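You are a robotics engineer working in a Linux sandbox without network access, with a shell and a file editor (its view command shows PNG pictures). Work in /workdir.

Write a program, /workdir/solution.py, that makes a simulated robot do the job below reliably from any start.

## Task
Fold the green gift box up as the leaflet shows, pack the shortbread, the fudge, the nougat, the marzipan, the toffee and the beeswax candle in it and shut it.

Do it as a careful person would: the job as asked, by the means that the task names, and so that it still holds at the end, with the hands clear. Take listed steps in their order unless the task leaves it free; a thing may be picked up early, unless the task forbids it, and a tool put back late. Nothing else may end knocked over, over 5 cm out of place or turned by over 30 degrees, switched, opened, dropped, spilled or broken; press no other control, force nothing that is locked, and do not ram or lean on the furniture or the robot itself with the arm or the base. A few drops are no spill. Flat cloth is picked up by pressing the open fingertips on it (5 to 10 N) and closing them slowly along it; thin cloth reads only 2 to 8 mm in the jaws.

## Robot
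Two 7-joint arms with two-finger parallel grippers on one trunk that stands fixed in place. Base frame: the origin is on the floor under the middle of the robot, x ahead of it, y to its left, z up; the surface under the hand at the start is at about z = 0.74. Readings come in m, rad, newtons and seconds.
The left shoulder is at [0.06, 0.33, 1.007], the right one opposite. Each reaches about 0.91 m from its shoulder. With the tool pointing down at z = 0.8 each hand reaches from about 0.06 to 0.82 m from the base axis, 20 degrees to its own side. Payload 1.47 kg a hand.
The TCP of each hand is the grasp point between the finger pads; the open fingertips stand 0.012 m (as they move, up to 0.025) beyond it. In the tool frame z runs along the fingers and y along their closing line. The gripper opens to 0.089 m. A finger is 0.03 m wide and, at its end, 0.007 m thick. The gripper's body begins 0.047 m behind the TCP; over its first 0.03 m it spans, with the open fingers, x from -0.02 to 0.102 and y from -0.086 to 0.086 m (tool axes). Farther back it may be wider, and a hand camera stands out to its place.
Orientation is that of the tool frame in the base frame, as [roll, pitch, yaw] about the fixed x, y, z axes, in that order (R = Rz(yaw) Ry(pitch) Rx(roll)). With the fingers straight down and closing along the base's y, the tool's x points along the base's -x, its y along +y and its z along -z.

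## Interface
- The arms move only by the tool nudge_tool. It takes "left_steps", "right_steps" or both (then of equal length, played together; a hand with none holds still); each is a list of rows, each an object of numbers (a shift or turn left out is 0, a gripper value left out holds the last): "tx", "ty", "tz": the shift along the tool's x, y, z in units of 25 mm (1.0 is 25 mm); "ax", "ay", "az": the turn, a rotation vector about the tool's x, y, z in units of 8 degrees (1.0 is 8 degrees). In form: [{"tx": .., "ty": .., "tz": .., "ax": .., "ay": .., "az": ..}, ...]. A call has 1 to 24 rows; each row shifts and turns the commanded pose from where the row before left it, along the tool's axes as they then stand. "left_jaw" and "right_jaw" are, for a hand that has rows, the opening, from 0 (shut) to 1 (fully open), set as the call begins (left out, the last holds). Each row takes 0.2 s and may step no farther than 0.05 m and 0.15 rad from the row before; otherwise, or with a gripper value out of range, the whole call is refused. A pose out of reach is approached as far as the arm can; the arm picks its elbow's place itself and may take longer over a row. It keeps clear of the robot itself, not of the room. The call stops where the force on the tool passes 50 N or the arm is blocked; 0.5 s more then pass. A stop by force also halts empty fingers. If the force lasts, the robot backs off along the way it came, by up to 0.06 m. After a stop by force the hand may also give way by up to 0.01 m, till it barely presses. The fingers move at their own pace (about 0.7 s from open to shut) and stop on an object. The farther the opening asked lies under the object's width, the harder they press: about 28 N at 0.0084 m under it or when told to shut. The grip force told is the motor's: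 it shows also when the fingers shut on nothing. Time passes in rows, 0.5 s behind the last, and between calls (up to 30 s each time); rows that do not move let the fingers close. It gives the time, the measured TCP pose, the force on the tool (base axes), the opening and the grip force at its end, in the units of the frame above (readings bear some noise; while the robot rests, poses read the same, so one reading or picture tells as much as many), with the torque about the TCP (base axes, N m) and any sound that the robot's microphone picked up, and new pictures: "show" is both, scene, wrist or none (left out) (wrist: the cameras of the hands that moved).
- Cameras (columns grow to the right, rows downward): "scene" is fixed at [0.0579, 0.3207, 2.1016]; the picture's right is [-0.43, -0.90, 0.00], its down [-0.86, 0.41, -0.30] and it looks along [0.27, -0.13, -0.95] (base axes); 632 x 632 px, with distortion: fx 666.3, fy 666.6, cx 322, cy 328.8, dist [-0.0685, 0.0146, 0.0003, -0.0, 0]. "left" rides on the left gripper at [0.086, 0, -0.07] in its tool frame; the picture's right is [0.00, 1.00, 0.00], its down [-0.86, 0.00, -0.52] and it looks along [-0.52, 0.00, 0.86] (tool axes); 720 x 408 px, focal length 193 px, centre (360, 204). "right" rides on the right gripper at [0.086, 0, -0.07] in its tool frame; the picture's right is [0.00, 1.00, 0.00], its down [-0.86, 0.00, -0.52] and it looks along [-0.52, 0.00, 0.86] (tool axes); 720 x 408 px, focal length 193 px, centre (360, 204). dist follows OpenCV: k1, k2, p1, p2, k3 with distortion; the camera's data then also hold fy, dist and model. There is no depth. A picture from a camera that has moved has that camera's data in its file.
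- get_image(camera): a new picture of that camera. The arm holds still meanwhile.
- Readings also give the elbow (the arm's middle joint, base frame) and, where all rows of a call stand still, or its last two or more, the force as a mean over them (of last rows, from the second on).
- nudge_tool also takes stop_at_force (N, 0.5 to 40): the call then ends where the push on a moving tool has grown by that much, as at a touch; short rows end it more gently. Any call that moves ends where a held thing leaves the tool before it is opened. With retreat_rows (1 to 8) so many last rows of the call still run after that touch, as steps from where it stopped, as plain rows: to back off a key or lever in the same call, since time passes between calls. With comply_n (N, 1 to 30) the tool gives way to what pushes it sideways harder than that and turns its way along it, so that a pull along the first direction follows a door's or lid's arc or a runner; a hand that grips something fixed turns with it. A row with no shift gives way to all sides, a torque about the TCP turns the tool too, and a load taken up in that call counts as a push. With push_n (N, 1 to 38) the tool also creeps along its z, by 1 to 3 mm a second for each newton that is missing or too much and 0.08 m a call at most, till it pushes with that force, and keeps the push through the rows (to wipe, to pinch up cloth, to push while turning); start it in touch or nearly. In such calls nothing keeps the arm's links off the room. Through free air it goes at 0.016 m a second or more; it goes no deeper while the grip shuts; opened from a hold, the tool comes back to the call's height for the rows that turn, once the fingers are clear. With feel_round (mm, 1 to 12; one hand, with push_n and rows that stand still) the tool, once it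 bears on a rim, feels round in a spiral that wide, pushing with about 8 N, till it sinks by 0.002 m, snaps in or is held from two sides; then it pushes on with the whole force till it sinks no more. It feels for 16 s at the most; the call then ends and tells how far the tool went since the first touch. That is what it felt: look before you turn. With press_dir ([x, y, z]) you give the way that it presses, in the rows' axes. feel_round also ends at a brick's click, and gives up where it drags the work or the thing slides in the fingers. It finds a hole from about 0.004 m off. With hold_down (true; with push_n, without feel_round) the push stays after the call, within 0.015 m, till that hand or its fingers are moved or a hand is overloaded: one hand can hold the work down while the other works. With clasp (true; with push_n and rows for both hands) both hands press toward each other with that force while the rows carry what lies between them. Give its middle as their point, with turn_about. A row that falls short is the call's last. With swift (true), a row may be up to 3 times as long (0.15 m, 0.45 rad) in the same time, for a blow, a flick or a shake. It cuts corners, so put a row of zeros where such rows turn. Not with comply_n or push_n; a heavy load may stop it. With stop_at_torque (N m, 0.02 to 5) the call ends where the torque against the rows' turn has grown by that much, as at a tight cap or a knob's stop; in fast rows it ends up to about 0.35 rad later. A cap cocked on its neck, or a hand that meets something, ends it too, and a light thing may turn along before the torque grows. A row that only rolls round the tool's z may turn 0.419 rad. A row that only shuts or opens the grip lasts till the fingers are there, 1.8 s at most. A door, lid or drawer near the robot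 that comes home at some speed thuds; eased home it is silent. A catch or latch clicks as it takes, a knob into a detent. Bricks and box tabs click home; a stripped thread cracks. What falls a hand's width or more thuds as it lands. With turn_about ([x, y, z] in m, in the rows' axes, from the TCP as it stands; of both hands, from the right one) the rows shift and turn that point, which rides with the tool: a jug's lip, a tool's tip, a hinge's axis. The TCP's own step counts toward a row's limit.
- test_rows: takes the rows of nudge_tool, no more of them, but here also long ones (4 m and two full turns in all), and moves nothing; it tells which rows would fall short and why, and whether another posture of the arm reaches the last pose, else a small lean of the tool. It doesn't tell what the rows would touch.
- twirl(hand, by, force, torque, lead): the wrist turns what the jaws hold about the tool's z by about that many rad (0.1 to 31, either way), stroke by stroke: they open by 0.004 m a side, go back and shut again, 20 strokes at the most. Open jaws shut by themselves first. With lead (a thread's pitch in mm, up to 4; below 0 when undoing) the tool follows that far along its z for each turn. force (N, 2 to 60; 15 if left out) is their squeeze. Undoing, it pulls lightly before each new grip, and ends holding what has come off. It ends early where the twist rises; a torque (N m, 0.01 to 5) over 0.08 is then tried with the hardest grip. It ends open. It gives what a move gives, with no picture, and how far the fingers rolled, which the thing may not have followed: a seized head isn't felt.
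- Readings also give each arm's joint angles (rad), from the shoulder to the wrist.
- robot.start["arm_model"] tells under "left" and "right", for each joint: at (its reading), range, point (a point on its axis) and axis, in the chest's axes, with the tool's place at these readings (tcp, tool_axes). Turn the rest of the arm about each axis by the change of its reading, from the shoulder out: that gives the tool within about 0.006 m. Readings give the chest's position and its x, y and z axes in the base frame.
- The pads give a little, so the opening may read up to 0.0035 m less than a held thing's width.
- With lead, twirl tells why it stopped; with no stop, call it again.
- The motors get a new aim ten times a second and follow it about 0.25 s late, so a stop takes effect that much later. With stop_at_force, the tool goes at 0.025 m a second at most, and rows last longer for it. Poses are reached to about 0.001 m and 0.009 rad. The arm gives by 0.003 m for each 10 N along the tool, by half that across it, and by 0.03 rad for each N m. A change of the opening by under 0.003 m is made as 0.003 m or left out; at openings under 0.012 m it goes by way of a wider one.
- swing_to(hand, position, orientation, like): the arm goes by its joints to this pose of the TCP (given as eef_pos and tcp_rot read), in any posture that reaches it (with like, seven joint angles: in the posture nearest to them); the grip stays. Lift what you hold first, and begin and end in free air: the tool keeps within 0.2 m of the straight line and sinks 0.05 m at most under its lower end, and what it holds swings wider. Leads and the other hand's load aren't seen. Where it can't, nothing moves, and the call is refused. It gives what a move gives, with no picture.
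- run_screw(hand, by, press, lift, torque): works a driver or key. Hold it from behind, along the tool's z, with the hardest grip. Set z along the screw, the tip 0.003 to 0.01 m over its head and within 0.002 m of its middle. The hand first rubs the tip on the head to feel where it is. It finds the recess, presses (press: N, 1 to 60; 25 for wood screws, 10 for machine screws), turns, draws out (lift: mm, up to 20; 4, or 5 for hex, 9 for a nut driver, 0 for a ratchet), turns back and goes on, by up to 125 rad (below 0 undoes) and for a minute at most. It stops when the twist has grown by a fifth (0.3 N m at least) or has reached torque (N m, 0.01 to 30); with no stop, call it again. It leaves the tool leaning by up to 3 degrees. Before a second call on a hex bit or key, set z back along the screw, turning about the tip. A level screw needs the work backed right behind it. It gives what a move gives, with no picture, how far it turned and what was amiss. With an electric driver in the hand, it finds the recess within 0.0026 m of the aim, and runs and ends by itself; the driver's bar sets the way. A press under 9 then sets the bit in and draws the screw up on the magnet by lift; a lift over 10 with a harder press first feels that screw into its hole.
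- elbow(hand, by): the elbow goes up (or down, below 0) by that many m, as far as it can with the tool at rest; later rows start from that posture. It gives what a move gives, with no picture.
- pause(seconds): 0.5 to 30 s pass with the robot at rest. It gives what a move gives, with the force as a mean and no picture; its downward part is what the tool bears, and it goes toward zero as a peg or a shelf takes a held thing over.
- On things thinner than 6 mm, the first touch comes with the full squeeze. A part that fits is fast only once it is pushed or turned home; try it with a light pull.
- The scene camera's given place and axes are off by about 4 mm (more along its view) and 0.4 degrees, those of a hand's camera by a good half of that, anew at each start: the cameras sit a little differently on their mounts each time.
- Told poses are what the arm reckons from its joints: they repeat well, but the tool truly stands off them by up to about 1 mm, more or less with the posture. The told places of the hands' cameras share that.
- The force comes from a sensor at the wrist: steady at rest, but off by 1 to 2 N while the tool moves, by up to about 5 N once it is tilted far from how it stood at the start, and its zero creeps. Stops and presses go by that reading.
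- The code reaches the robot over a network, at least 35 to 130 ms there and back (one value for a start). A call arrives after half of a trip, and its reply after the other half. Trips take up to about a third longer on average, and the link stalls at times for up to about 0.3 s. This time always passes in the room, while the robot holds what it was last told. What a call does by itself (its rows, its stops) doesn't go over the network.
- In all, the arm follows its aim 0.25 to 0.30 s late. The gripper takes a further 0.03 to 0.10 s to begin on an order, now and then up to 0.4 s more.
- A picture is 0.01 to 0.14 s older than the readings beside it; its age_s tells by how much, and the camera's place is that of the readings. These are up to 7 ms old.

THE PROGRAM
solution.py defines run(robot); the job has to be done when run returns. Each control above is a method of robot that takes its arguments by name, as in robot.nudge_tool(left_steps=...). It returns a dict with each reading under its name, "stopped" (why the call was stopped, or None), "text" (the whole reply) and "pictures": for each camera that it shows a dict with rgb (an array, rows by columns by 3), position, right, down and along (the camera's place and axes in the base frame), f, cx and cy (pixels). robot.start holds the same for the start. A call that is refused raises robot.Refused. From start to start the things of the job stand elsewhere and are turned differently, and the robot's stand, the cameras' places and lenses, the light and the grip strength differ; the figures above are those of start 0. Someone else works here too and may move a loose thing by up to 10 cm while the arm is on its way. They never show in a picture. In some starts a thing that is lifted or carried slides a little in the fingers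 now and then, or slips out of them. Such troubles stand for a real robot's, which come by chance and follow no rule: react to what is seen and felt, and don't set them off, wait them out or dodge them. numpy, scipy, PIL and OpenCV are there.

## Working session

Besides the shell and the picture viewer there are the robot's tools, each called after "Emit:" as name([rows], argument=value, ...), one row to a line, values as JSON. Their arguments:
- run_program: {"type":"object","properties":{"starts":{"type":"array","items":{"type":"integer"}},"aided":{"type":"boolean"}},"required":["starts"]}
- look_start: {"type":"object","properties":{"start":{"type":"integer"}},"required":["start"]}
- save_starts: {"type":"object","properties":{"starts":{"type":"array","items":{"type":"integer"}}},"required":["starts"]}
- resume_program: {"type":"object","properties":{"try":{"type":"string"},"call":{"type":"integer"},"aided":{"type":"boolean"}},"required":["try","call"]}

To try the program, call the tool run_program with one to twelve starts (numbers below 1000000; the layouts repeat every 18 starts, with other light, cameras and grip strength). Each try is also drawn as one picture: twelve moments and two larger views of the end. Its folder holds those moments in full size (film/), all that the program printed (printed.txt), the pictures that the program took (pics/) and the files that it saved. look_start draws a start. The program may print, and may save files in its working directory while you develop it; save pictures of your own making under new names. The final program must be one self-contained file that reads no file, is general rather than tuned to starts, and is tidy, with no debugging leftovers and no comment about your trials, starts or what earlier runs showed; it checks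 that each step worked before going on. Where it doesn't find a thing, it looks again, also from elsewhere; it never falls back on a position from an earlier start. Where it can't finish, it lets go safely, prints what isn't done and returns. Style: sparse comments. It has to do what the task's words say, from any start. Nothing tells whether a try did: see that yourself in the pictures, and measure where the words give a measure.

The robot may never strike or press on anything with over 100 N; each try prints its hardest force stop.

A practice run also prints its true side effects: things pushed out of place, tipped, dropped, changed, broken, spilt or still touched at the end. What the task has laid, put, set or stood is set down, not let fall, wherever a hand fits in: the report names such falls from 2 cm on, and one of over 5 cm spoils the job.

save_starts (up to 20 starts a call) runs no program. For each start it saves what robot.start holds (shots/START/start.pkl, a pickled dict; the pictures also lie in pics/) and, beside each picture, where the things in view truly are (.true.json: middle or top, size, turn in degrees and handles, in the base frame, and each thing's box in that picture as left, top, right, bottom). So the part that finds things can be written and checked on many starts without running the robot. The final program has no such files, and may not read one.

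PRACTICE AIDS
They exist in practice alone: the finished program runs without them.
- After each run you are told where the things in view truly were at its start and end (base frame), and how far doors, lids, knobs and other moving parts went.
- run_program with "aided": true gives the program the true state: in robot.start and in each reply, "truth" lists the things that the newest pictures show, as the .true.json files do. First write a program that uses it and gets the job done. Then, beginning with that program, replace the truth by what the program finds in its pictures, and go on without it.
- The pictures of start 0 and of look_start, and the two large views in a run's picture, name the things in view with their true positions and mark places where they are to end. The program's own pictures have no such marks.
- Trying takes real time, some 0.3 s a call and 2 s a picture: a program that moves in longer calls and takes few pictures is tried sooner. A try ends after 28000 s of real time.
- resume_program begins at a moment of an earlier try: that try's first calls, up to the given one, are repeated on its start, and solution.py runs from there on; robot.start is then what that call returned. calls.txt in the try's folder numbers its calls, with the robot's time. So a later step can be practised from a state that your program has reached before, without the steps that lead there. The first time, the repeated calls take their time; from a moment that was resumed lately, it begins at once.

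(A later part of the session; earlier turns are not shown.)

```bash
cd /workdir; export OMP_NUM_THREADS=1; time python dev/fake.py
```

```text
0 t=143 n=57+24 cpu=7 gap=0.005 LRLR|R(.43,.30,7)R|L|L|R.38/.15 FAILED the arms would meet []
1 t=579 n=273+100 cpu=35 gap=0.011 LRLR|R(.45,.18,4)R|L|L|R|R|R|R|R|L(.46,.08,4)R|R.62|L|R|LR|RR|RR|RR|RR|RR|RR|LLR []
2 t=470 n=218+74 cpu=25 gap=0.011 LRLR|R(.36,.23,9)|L|L|R|R|R|R|R|L(.41,.14,9)R|R.62|L|R/.20|L.65R|RR|RR|R FAILED there is no free way for a hand []
3 t=581 n=273+100 cpu=24 gap=0.011 LRLR|R(.40,.18,6)R|L|L|R|R|R|R|R|L(.44,.07,10)R|R.62|L|R|LR|RR|RR|RR|RR|RR|RR|LLR []
4 t=445 n=205+68 cpu=28 gap=0.010 LRLR|R(.37,.23,2)R|L|L|R|R|R|R|R|L(.40,.13,6)R|R.62|L|R/.20|LR|R FAILED there is no free way for a hand []
5 t=139 n=60+30 cpu=12 gap=0.029 LR/.22LR/.16|R(.57,.22,13)R|L|L|L|R| FAILED the arms cannot reach this fold ['ftfs2:lreach']
6 t=582 n=275+100 cpu=61 gap=0.011 LRLR|R(.46,.25,5)R|L|L|R|R.52|L|R|R|L(.46,.16,5)R|R.62|L|R/.22|L.65R|RR|RR|RR|R.23R|RR|RR|LLR []
7 t=595 n=276+100 cpu=62 gap=0.011 LRLR|R(.37,.17,2)R|L|L|R.68|R|R|R/.20|R|L(.41,.08,6)R|R.62|L|R|LR|RR|RR|RR|RR|R/.16R|RR|LLR []
8 t=587 n=274+100 cpu=27 gap=0.011 LRLR|R(.45,.11,7)R|L.69|L|L|R|R|R|R|L(.45,.04,7)R|R.62|L/.20|R|LR|RR|RR|RR|RR|RR|RR|LLR []
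9 t=448 n=216+76 cpu=46 gap=0.010 LRLR|R(.54,.22,6)R|L|L|L|R|L|R|R|L(.55,.13,6)R.68|R.62|L|L/.40|LR|RR|RR| FAILED there is no free way for a hand []
10 t=518 n=245+88 cpu=63 gap=0.011 LRLR|R(.37,.18,4)R|L|L|R.55|R|R|R|R|L(.40,.09,8)R|R.62|L|R|LR|RR|RR|RR|RR|R FAILED there is no free way for a hand []
11 t=454 n=216+76 cpu=45 gap=0.007 LR/.22LR/.16|R(.57,.21,9)R|L|L|L|R|L.21|R|R|L/.17(.56,.12,5)R|R.62|L|L/.40|LR|RR|RR| FAILED there is no free way for a hand ['ftfs2:lreach']
12 t=589 n=276+100 cpu=19 gap=0.011 LRLR|R(.48,.18,4)R|L|L|L|R|R|R|R|L(.48,.07,8)R|R.62|L|R|LR|RR|RR|RR|RR|RR|RR|LLR []
13 t=588 n=279+100 cpu=44 gap=0.010 LRLR|R(.44,.22,13)R|L|L|R|R|L|R|R|L(.45,.13,9)R|R.62|L|R|L.65R|RR|RR|RR|RR|RR|RR|LLR []
14 t=589 n=278+100 cpu=33 gap=0.011 LRLR|R(.46,.21,9)R|L|L|R|R|L|R|R/.17|L(.48,.12,9)R|R.62|L|R|L.65R|RR|RR|RR|RR|RR|RR|LLR []
15 t=476 n=222+78 cpu=25 gap=0.011 LRLR|R(.45,.12,0)R|L|L|L|R|R|R|R|L(.45,.03,4)R|R.62|L|R|LR|RR|RR|R FAILED there is no free way for a hand []
16 t=474 n=221+76 cpu=40 gap=0.011 LRLR|R(.55,.24,8)R|L|L|L|R|L|R|R|L(.55,.13,8)R|R.62|L|L/.40|LR|RR|RR| FAILED there is no free way for a hand []
17 t=133 n=51+20 cpu=6 gap=0.011 LRLR|R(.40,.23,2)|L|L|R FAILED the arms would meet []
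real	5m7.993s
user	9m54.046s
sys	0m7.255s
```

Emit:
run_program(starts=[1,3,7,8,12,13], aided=true)

```text
start 1: the program ran to its end; ended at 285 s after 192 calls; force stops 0; side effects: gift box lid is still touched; picture: runs/038_start1/film.png
truly, at the start (base frame, m): green gift box middle [0.505, 0.124, 0.741], turned -3.0 degrees; shortbread middle [0.5, -0.26, 0.75], turned -166.0 degrees; green gift box inside top [0.506, 0.126, 0.743], turned -3.0 degrees; fudge middle [0.384, -0.073, 0.75], turned 151.0 degrees; nougat middle [0.407, -0.262, 0.75], turned 117.0 degrees; marzipan middle [0.466, -0.13, 0.749], turned 106.0 degrees; toffee middle [0.534, -0.118, 0.749], turned 14.0 degrees; beeswax candle middle [0.572, -0.193, 0.75], turned 70.0 degrees; orange flat plug middle [0.535, -0.357, 0.745], turned -86.0 degrees; orange charging lead middle [0.437, -0.386, 0.742]; green gift box left side middle [0.385, 0.132, 0.741], turned to 0.0 degrees (shut 90.0, open 0.0); orange round plug middle [0.538, -0.403, 0.746], turned -86.0 degrees; green gift box left back ear middle [0.391, 0.232, 0.741], turned to 0.0 degrees (shut 90.0, open 0.0); green gift box back wall middle [0.512, 0.225, 0.741], turned to -0.0 degrees (shut 90.0, open 0.0); green gift box left front ear middle [0.379, 0.029, 0.741], turned to -0.0 degrees (shut 90.0, open 0.0); green gift box front wall middle [0.499, 0.024, 0.741], turned to -0.0 degrees (shut 90.0, open 0.0)
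truly, at the end (base frame, m): green gift box middle [0.319, 0.063, 0.742], turned 152.0 degrees; shortbread middle [0.5, -0.26, 0.75], turned -166.0 degrees; green gift box inside top [0.319, 0.062, 0.743], turned 152.0 degrees; fudge middle [0.393, -0.078, 0.75], turned 142.0 degrees; nougat middle [0.407, -0.262, 0.75], turned 117.0 degrees; marzipan middle [0.466, -0.13, 0.749], turned 106.0 degrees; toffee middle [0.534, -0.118, 0.749], turned 14.0 degrees; beeswax candle middle [0.572, -0.193, 0.75], turned 70.0 degrees; green gift box left front ear middle [0.414, 0.098, 0.766], turned to 86.8 degrees (shut 90.0, open 0.0); green gift box inner wall middle [0.359, 0.139, 0.796], turned to 73.5 degrees (shut 90.0, open 0.0); green gift box wall top middle [0.369, 0.157, 0.783], turned to 29.9 degrees (shut 90.0, open 0.0); green gift box left side middle [0.405, 0.018, 0.766], turned to 89.2 degrees (shut 90.0, open 0.0); green gift box front wall middle [0.362, 0.144, 0.761], turned to 52.2 degrees (shut 90.0, open 0.0); green gift box right front ear middle [0.294, 0.162, 0.767], turned to 85.1 degrees (shut 90.0, open 0.0); green gift box left back ear middle [0.346, -0.037, 0.766], turned to 82.6 degrees (shut 90.0, open 0.0); green gift box right side middle [0.233, 0.109, 0.766], turned to 87.0 degrees (shut 90.0, open 0.0)
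truly, parts that move: green gift box left side turns from 90 (shut) to 0 (open) degrees: 0 at the start, 0 to 159.3 on the way, 89.2 at the end; green gift box left back ear turns from 90 (shut) to 0 (open) degrees: 0 at the start, -73.2 to 161.1 on the way, 82.6 at the end; green gift box back wall turns from 90 (shut) to 0 (open) degrees: -0 at the start, -0.1 to 0.1 on the way, -0.1 at the end; green gift box left front ear turns from 90 (shut) to 0 (open) degrees: -0 at the start, -73.3 to 157.1 on the way, 86.8 at the end; green gift box front wall turns from 90 (shut) to 0 (open) degrees: -0 at the start, -0 to 90.6 on the way, 52.2 at the end; green gift box left lid wing turns from 90 (shut) to 0 (open) degrees: 0 at the start, 0 to 0 on the way, 0 at the end; green gift box lid turns from 90 (shut) to 0 (open) degrees: 0 at the start, 0 to 0.1 on the way, 0 at the end; green gift box lid flap turns from 90 (shut) to 0 (open) degrees: 0 at the start, 0 to 0 on the way, 0 at the end
Not finished: there is no free way for a hand.

start 3: the program ran to its end; ended at 557 s after 371 calls; force stops 1, the hardest at 50 N; side effects: gift box flap is still touched; picture: runs/038_start3/film.png
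truly, at the start (base frame, m): green gift box middle [0.421, 0.12, 0.741], turned 6.0 degrees; shortbread middle [0.309, -0.157, 0.75], turned 174.0 degrees; green gift box inside top [0.421, 0.122, 0.743], turned 6.0 degrees; fudge middle [0.313, -0.075, 0.75], turned -84.0 degrees; nougat middle [0.259, -0.07, 0.75], turned -96.0 degrees; marzipan middle [0.376, -0.163, 0.749], turned 100.0 degrees; toffee middle [0.414, -0.238, 0.749], turned -97.0 degrees; beeswax candle middle [0.287, -0.229, 0.75], turned 101.0 degrees; orange flat plug middle [0.403, -0.343, 0.745], turned -95.0 degrees; brushroll leaflet middle [0.652, -0.2, 0.873], turned 85.0 degrees; orange round plug middle [0.4, -0.389, 0.746], turned -95.0 degrees; orange charging lead middle [0.303, -0.358, 0.742]; green gift box left side middle [0.301, 0.108, 0.741], turned to -0.0 degrees (shut 90.0, open 0.0); green gift box front wall middle [0.431, 0.02, 0.741], turned to -0.0 degrees (shut 90.0, open 0.0); green gift box left front ear middle [0.311, 0.006, 0.741], turned to -0.0 degrees (shut 90.0, open 0.0); green gift box inner wall middle [0.437, -0.034, 0.741], turned to -0.0 degrees (shut 90.0, open 0.0)
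truly, at the end (base frame, m): green gift box middle [0.454, 0.072, 0.741], turned 6.0 degrees; shortbread middle [0.4, 0.096, 0.753], turned 96.0 degrees; green gift box inside top [0.454, 0.074, 0.743], turned 6.0 degrees; fudge middle [0.454, 0.105, 0.753], turned -84.0 degrees; nougat middle [0.504, 0.105, 0.753], turned -84.0 degrees; marzipan middle [0.461, 0.042, 0.752], turned 96.0 degrees; toffee middle [0.408, 0.036, 0.752], turned -91.0 degrees; beeswax candle middle [0.512, 0.048, 0.753], turned 107.0 degrees; green gift box lid flap middle [0.425, 0.343, 0.8], turned to 50.5 degrees (shut 90.0, open 0.0); green gift box lid middle [0.434, 0.264, 0.768], turned to -2.6 degrees (shut 90.0, open 0.0); green gift box right lid wing middle [0.524, 0.273, 0.786], turned to 94.5 degrees (shut 90.0, open 0.0); green gift box left lid wing middle [0.344, 0.254, 0.786], turned to 94.5 degrees (shut 90.0, open 0.0); brushroll leaflet middle [0.656, -0.202, 0.873], turned 85.0 degrees; green gift box back wall middle [0.444, 0.171, 0.747], turned to 14.3 degrees (shut 90.0, open 0.0); green gift box wall top middle [0.462, -0.001, 0.79], turned to 87.8 degrees (shut 90.0, open 0.0); green gift box left back ear middle [0.376, 0.141, 0.766], turned to 81.7 degrees (shut 90.0, open 0.0)
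truly, parts that move: green gift box left side turns from 90 (shut) to 0 (open) degrees: -0 at the start, -0 to 160 on the way, 89.1 at the end; green gift box front wall turns from 90 (shut) to 0 (open) degrees: -0 at the start, -0 to 90.7 on the way, 89.4 at the end; green gift box left front ear turns from 90 (shut) to 0 (open) degrees: -0 at the start, -75.6 to 158.7 on the way, 89.6 at the end; green gift box inner wall turns from 90 (shut) to 0 (open) degrees: -0 at the start, -0 to 125.5 on the way, 91.3 at the end; green gift box right lid wing turns from 90 (shut) to 0 (open) degrees: 0 at the start, 0 to 167.6 on the way, 94.5 at the end; green gift box lid turns from 90 (shut) to 0 (open) degrees: 0 at the start, -3 to 0.3 on the way, -2.6 at the end; green gift box lid flap turns from 90 (shut) to 0 (open) degrees: 0 at the start, 0 to 101.6 on the way, 50.5 at the end; green gift box back wall turns from 90 (shut) to 0 (open) degrees: -0 at the start, -0.1 to 90.3 on the way, 14.3 at the end
Not finished: the right hand was stopped on its way.

start 7: the program ran to its end; ended at 329 s after 213 calls; force stops 2, the hardest at 58 N; side effects: gift box front is still touched; gift box inner is still touched; gift box flap is still touched; picture: runs/038_start7/film.png
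truly, at the start (base frame, m): green gift box middle [0.354, 0.166, 0.741], turned -2.0 degrees; shortbread middle [0.314, -0.097, 0.75], turned -147.0 degrees; green gift box inside top [0.354, 0.167, 0.743], turned -2.0 degrees; fudge middle [0.464, -0.114, 0.75], turned -67.0 degrees; nougat middle [0.28, -0.19, 0.75], turned -99.0 degrees; marzipan middle [0.386, -0.088, 0.749], turned 73.0 degrees; toffee middle [0.544, -0.119, 0.749], turned 79.0 degrees; beeswax candle middle [0.385, -0.18, 0.75], turned -57.0 degrees; green gift box right side middle [0.474, 0.162, 0.741], turned to 0.0 degrees (shut 90.0, open 0.0); green gift box right front ear middle [0.471, 0.06, 0.741], turned to -0.0 degrees (shut 90.0, open 0.0); green gift box front wall middle [0.351, 0.065, 0.741], turned to -0.0 degrees (shut 90.0, open 0.0); green gift box right back ear middle [0.477, 0.262, 0.741], turned to 0.0 degrees (shut 90.0, open 0.0); green gift box wall top middle [0.35, 0.038, 0.741], turned to -0.0 degrees (shut 90.0, open 0.0); orange flat plug middle [0.457, -0.288, 0.745], turned -86.0 degrees; green gift box back wall middle [0.356, 0.266, 0.741], turned to -0.0 degrees (shut 90.0, open 0.0); orange charging lead middle [0.359, -0.317, 0.742]
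truly, at the end (base frame, m): green gift box middle [0.31, 0.105, 0.81], turned 44.0 degrees; shortbread middle [0.314, -0.097, 0.75], turned -147.0 degrees; green gift box inside top [0.309, 0.107, 0.81], turned 44.0 degrees; fudge middle [0.464, -0.114, 0.75], turned -67.0 degrees; nougat middle [0.28, -0.19, 0.75], turned -99.0 degrees; marzipan middle [0.386, -0.088, 0.749], turned 73.0 degrees; toffee middle [0.544, -0.119, 0.749], turned 79.0 degrees; beeswax candle middle [0.385, -0.18, 0.75], turned -57.0 degrees; green gift box wall top middle [0.372, 0.09, 0.872], turned to 51.5 degrees (shut 90.0, open 0.0); green gift box inner wall middle [0.366, 0.081, 0.852], turned to 122.5 degrees (shut 90.0, open 0.0); green gift box front wall middle [0.371, 0.074, 0.851], turned to 90.5 degrees (shut 90.0, open 0.0); green gift box left side middle [0.252, 0.059, 0.877], turned to 89.2 degrees (shut 90.0, open 0.0); green gift box right side middle [0.373, 0.177, 0.782], turned to 89.3 degrees (shut 90.0, open 0.0); green gift box left back ear middle [0.209, 0.12, 0.842], turned to 82.1 degrees (shut 90.0, open 0.0); green gift box back wall middle [0.235, 0.166, 0.79], turned to 22.5 degrees (shut 90.0, open 0.0); green gift box right back ear middle [0.297, 0.205, 0.774], turned to 82.4 degrees (shut 90.0, open 0.0)
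truly, parts that move: green gift box right side turns from 90 (shut) to 0 (open) degrees: 0 at the start, 0 to 157.9 on the way, 89.3 at the end; green gift box right front ear turns from 90 (shut) to 0 (open) degrees: -0 at the start, -68.6 to 159.1 on the way, 90 at the end; green gift box front wall turns from 90 (shut) to 0 (open) degrees: -0 at the start, -0 to 90.6 on the way, 90.5 at the end; green gift box right back ear turns from 90 (shut) to 0 (open) degrees: 0 at the start, -68.5 to 162.2 on the way, 82.4 at the end; green gift box wall top turns from 90 (shut) to 0 (open) degrees: -0 at the start, -0 to 57.4 on the way, 51.5 at the end; green gift box back wall turns from 90 (shut) to 0 (open) degrees: -0 at the start, -0.1 to 22.5 on the way, 22.5 at the end; green gift box right lid wing turns from 90 (shut) to 0 (open) degrees: 0 at the start, 0 to 0.2 on the way, 0.2 at the end; green gift box lid turns from 90 (shut) to 0 (open) degrees: 0 at the start, 0 to 0.1 on the way, 0 at the end
Not finished: the right hand was stopped on its way.

start 8: the program ran to its end; ended at 313 s after 197 calls; force stops 2, the hardest at 50 N; side effects: gift box is still touched; picture: runs/038_start8/film.png
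truly, at the start (base frame, m): green gift box middle [0.426, 0.052, 0.741], turned 3.0 degrees; shortbread middle [0.489, -0.342, 0.75], turned 96.0 degrees; green gift box inside top [0.426, 0.054, 0.743], turned 3.0 degrees; fudge middle [0.3, -0.162, 0.75], turned -94.0 degrees; nougat middle [0.543, -0.184, 0.75], turned 91.0 degrees; marzipan middle [0.46, -0.255, 0.749], turned -175.0 degrees; toffee middle [0.328, -0.364, 0.749], turned 43.0 degrees; beeswax candle middle [0.39, -0.208, 0.75], turned 15.0 degrees; orange flat plug middle [0.465, -0.444, 0.745], turned -94.0 degrees; orange charging lead middle [0.365, -0.46, 0.742]; orange round plug middle [0.462, -0.49, 0.746], turned -94.0 degrees; green gift box right side middle [0.547, 0.059, 0.741], turned to 0.0 degrees (shut 90.0, open 0.0); green gift box right front ear middle [0.552, -0.044, 0.741], turned to -0.0 degrees (shut 90.0, open 0.0); green gift box front wall middle [0.432, -0.049, 0.741], turned to -0.0 degrees (shut 90.0, open 0.0); green gift box wall top middle [0.433, -0.076, 0.741], turned to -0.0 degrees (shut 90.0, open 0.0); red flat plug middle [0.458, -0.544, 0.745], turned -94.0 degrees
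truly, at the end (base frame, m): green gift box middle [0.439, 0.145, 0.741], turned 10.0 degrees; shortbread middle [0.489, -0.342, 0.75], turned 96.0 degrees; green gift box inside top [0.439, 0.147, 0.743], turned 10.0 degrees; fudge middle [0.3, -0.162, 0.75], turned -94.0 degrees; nougat middle [0.543, -0.184, 0.75], turned 91.0 degrees; marzipan middle [0.46, -0.255, 0.749], turned -175.0 degrees; toffee middle [0.328, -0.364, 0.749], turned 43.0 degrees; beeswax candle middle [0.39, -0.208, 0.75], turned 15.0 degrees; green gift box inner wall middle [0.461, 0.015, 0.772], turned to 4.2 degrees (shut 90.0, open 0.0); green gift box back wall middle [0.422, 0.244, 0.741], turned to 0.0 degrees (shut 90.0, open 0.0); green gift box wall top middle [0.46, 0.021, 0.746], turned to 71.8 degrees (shut 90.0, open 0.0); green gift box right back ear middle [0.501, 0.232, 0.771], turned to 85.9 degrees (shut 90.0, open 0.0); green gift box left back ear middle [0.349, 0.209, 0.772], turned to 79.5 degrees (shut 90.0, open 0.0); green gift box right side middle [0.539, 0.162, 0.765], turned to 77.6 degrees (shut 90.0, open 0.0); green gift box left side middle [0.337, 0.128, 0.765], turned to 72.9 degrees (shut 90.0, open 0.0); green gift box front wall middle [0.456, 0.046, 0.742], turned to 1.2 degrees (shut 90.0, open 0.0)
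truly, parts that move: green gift box right side turns from 90 (shut) to 0 (open) degrees: 0 at the start, 0 to 157.9 on the way, 77.6 at the end; green gift box right front ear turns from 90 (shut) to 0 (open) degrees: -0 at the start, -68.1 to 157.6 on the way, 82.7 at the end; green gift box front wall turns from 90 (shut) to 0 (open) degrees: -0 at the start, -0 to 5 on the way, 1.2 at the end; green gift box wall top turns from 90 (shut) to 0 (open) degrees: -0 at the start, -0.3 to 128.7 on the way, 71.8 at the end; green gift box lid flap turns from 90 (shut) to 0 (open) degrees: 0 at the start, 0 to 0 on the way, 0 at the end; green gift box lid turns from 90 (shut) to 0 (open) degrees: 0 at the start, 0 to 0 on the way, -0 at the end; green gift box right lid wing turns from 90 (shut) to 0 (open) degrees: 0 at the start, 0 to 0 on the way, 0 at the end; green gift box back wall turns from 90 (shut) to 0 (open) degrees: -0 at the start, -0 to -0 on the way, 0 at the end
Not finished: creasing the inner wall did not work.

start 12: the program ran to its end; ended at 278 s after 189 calls; force stops 0; side effects: gift box is still touched; picture: runs/038_start12/film.png
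truly, at the start (base frame, m): green gift box middle [0.497, 0.208, 0.741], turned -12.0 degrees; shortbread middle [0.459, -0.217, 0.75], turned -113.0 degrees; green gift box inside top [0.498, 0.209, 0.743], turned -12.0 degrees; fudge middle [0.636, -0.121, 0.75], turned -25.0 degrees; nougat middle [0.522, -0.073, 0.75], turned 42.0 degrees; marzipan middle [0.622, -0.041, 0.749], turned 75.0 degrees; toffee middle [0.447, -0.083, 0.749], turned -173.0 degrees; beeswax candle middle [0.578, -0.196, 0.75], turned 88.0 degrees; orange charging lead middle [0.499, -0.336, 0.742]; green gift box front wall middle [0.477, 0.109, 0.741], turned to -0.0 degrees (shut 90.0, open 0.0); green gift box wall top middle [0.471, 0.082, 0.741], turned to -0.0 degrees (shut 90.0, open 0.0); green gift box inner wall middle [0.466, 0.056, 0.741], turned to -0.0 degrees (shut 90.0, open 0.0); orange flat plug middle [0.595, -0.304, 0.745], turned -85.0 degrees; green gift box left front ear middle [0.358, 0.132, 0.741], turned to -0.0 degrees (shut 90.0, open 0.0); orange round plug middle [0.6, -0.35, 0.746], turned -85.0 degrees; green gift box left side middle [0.379, 0.232, 0.741], turned to -0.0 degrees (shut 90.0, open 0.0)
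truly, at the end (base frame, m): green gift box middle [0.478, 0.194, 0.741], turned 6.0 degrees; shortbread middle [0.459, -0.217, 0.75], turned -113.0 degrees; green gift box inside top [0.478, 0.196, 0.743], turned 6.0 degrees; fudge middle [0.636, -0.121, 0.75], turned -25.0 degrees; nougat middle [0.522, -0.073, 0.75], turned 42.0 degrees; marzipan middle [0.622, -0.041, 0.749], turned 75.0 degrees; toffee middle [0.447, -0.083, 0.749], turned -173.0 degrees; beeswax candle middle [0.578, -0.196, 0.75], turned 88.0 degrees; green gift box back wall middle [0.467, 0.294, 0.742], turned to 0.0 degrees (shut 90.0, open 0.0); green gift box inner wall middle [0.489, 0.096, 0.805], turned to 49.0 degrees (shut 90.0, open 0.0); green gift box right back ear middle [0.54, 0.277, 0.767], turned to 86.0 degrees (shut 90.0, open 0.0); green gift box left back ear middle [0.399, 0.263, 0.767], turned to 81.8 degrees (shut 90.0, open 0.0); green gift box right side middle [0.575, 0.205, 0.766], turned to 86.9 degrees (shut 90.0, open 0.0); green gift box left side middle [0.381, 0.183, 0.766], turned to 87.3 degrees (shut 90.0, open 0.0); green gift box front wall middle [0.488, 0.102, 0.76], turned to 49.1 degrees (shut 90.0, open 0.0); green gift box right front ear middle [0.555, 0.126, 0.767], turned to 84.4 degrees (shut 90.0, open 0.0)
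truly, parts that move: green gift box front wall turns from 90 (shut) to 0 (open) degrees: -0 at the start, -0 to 90.9 on the way, 49.1 at the end; green gift box wall top turns from 90 (shut) to 0 (open) degrees: -0 at the start, -0 to 44.3 on the way, 20.8 at the end; green gift box inner wall turns from 90 (shut) to 0 (open) degrees: -0 at the start, -0 to 125.1 on the way, 49 at the end; green gift box left front ear turns from 90 (shut) to 0 (open) degrees: -0 at the start, -69.1 to 156.2 on the way, 85.8 at the end; green gift box left side turns from 90 (shut) to 0 (open) degrees: -0 at the start, -0 to 158 on the way, 87.3 at the end; green gift box back wall turns from 90 (shut) to 0 (open) degrees: -0 at the start, -0.1 to -0 on the way, 0 at the end; green gift box left back ear turns from 90 (shut) to 0 (open) degrees: 0 at the start, -69.1 to 159.7 on the way, 81.8 at the end; green gift box left lid wing turns from 90 (shut) to 0 (open) degrees: 0 at the start, 0 to 0 on the way, 0 at the end
Not finished: locking the front wall did not work.

start 13: the program ran to its end; ended at 602 s after 390 calls; force stops 0; side effects: none; picture: runs/038_start13/film.png
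truly, at the start (base frame, m): green gift box middle [0.426, 0.218, 0.741], turned 33.0 degrees; shortbread middle [0.474, -0.091, 0.75], turned -49.0 degrees; green gift box inside top [0.425, 0.219, 0.743], turned 33.0 degrees; fudge middle [0.443, -0.168, 0.75], turned -14.0 degrees; nougat middle [0.389, -0.022, 0.75], turned -4.0 degrees; marzipan middle [0.366, -0.129, 0.749], turned -66.0 degrees; toffee middle [0.516, -0.004, 0.749], turned 85.0 degrees; beeswax candle middle [0.554, -0.142, 0.75], turned 58.0 degrees; orange flat plug middle [0.517, -0.28, 0.745], turned -85.0 degrees; orange round plug middle [0.521, -0.326, 0.746], turned -85.0 degrees; orange charging lead middle [0.42, -0.311, 0.742]; red flat plug middle [0.525, -0.38, 0.745], turned -85.0 degrees; green gift box front wall middle [0.481, 0.133, 0.741], turned to -0.0 degrees (shut 90.0, open 0.0); green gift box left side middle [0.325, 0.152, 0.741], turned to -0.0 degrees (shut 90.0, open 0.0); red charging lead middle [0.428, -0.411, 0.742]; green gift box wall top middle [0.496, 0.11, 0.741], turned to -0.0 degrees (shut 90.0, open 0.0)
truly, at the end (base frame, m): green gift box middle [0.456, 0.114, 0.741], turned 10.0 degrees; orange charging lead middle [0.42, -0.311, 0.742]; orange flat plug middle [0.517, -0.28, 0.745], turned -85.0 degrees; red charging lead middle [0.428, -0.411, 0.742]; orange round plug middle [0.521, -0.326, 0.746], turned -85.0 degrees; red flat plug middle [0.525, -0.38, 0.745], turned -85.0 degrees; red round plug middle [0.529, -0.425, 0.746], turned -85.0 degrees; green gift box wall top middle [0.469, 0.042, 0.79], turned to 87.6 degrees (shut 90.0, open 0.0); yellow flat plug middle [0.533, -0.479, 0.745], turned -85.0 degrees; green gift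 box front wall middle [0.469, 0.038, 0.766], turned to 89.4 degrees (shut 90.0, open 0.0); green gift box inner wall middle [0.468, 0.045, 0.766], turned to 91.6 degrees (shut 90.0, open 0.0); green gift box lid flap middle [0.467, 0.05, 0.771], turned to 87.3 degrees (shut 90.0, open 0.0); green gift box left side middle [0.361, 0.098, 0.766], turned to 89.2 degrees (shut 90.0, open 0.0); green gift box left lid wing middle [0.366, 0.103, 0.772], turned to 94.4 degrees (shut 90.0, open 0.0); green gift box right front ear middle [0.535, 0.053, 0.766], turned to 89.6 degrees (shut 90.0, open 0.0); green gift box back wall middle [0.444, 0.191, 0.766], turned to 87.3 degrees (shut 90.0, open 0.0)
truly, parts that move: green gift box front wall turns from 90 (shut) to 0 (open) degrees: -0 at the start, -0 to 90.7 on the way, 89.4 at the end; green gift box left side turns from 90 (shut) to 0 (open) degrees: -0 at the start, -0 to 159.8 on the way, 89.2 at the end; green gift box wall top turns from 90 (shut) to 0 (open) degrees: -0 at the start, -0 to 88.2 on the way, 87.6 at the end; green gift box right back ear turns from 90 (shut) to 0 (open) degrees: 0 at the start, -70.4 to 161.5 on the way, 89.4 at the end; green gift box right side turns from 90 (shut) to 0 (open) degrees: 0 at the start, 0 to 158.5 on the way, 89.1 at the end; green gift box back wall turns from 90 (shut) to 0 (open) degrees: -0 at the start, -0 to 90.5 on the way, 87.3 at the end; green gift box right lid wing turns from 90 (shut) to 0 (open) degrees: 0 at the start, 0 to 168 on the way, 94 at the end; green gift box lid turns from 90 (shut) to 0 (open) degrees: -0 at the start, -3.1 to 92.3 on the way, 92.2 at the end
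```

```bash
cd /workdir; ls; wc -l src/*; cat b.sh; ls runs | tail -20
```

```text
b.sh
dev
pics
runs
shots
solution.py
src
start0
  153 src/a_kin.py
  297 src/b_eyes.py
  232 src/c_rig.py
  255 src/d_bench.py
  466 src/e_job.py
  107 src/z_dev.py
 1510 total
cd /workdir; cat src/a_kin.py src/b_eyes.py src/c_rig.py src/d_bench.py src/e_job.py src/z_dev.py "$@" > solution.py
024_start5
025_start3
026_start3
027_start3
028_start3
029_start3
030_start3
031_start3
032_start3
033_start3
034_start3
035_start3
036_start3
037_start3
038_start1
038_start12
038_start13
038_start3
038_start7
038_start8
```

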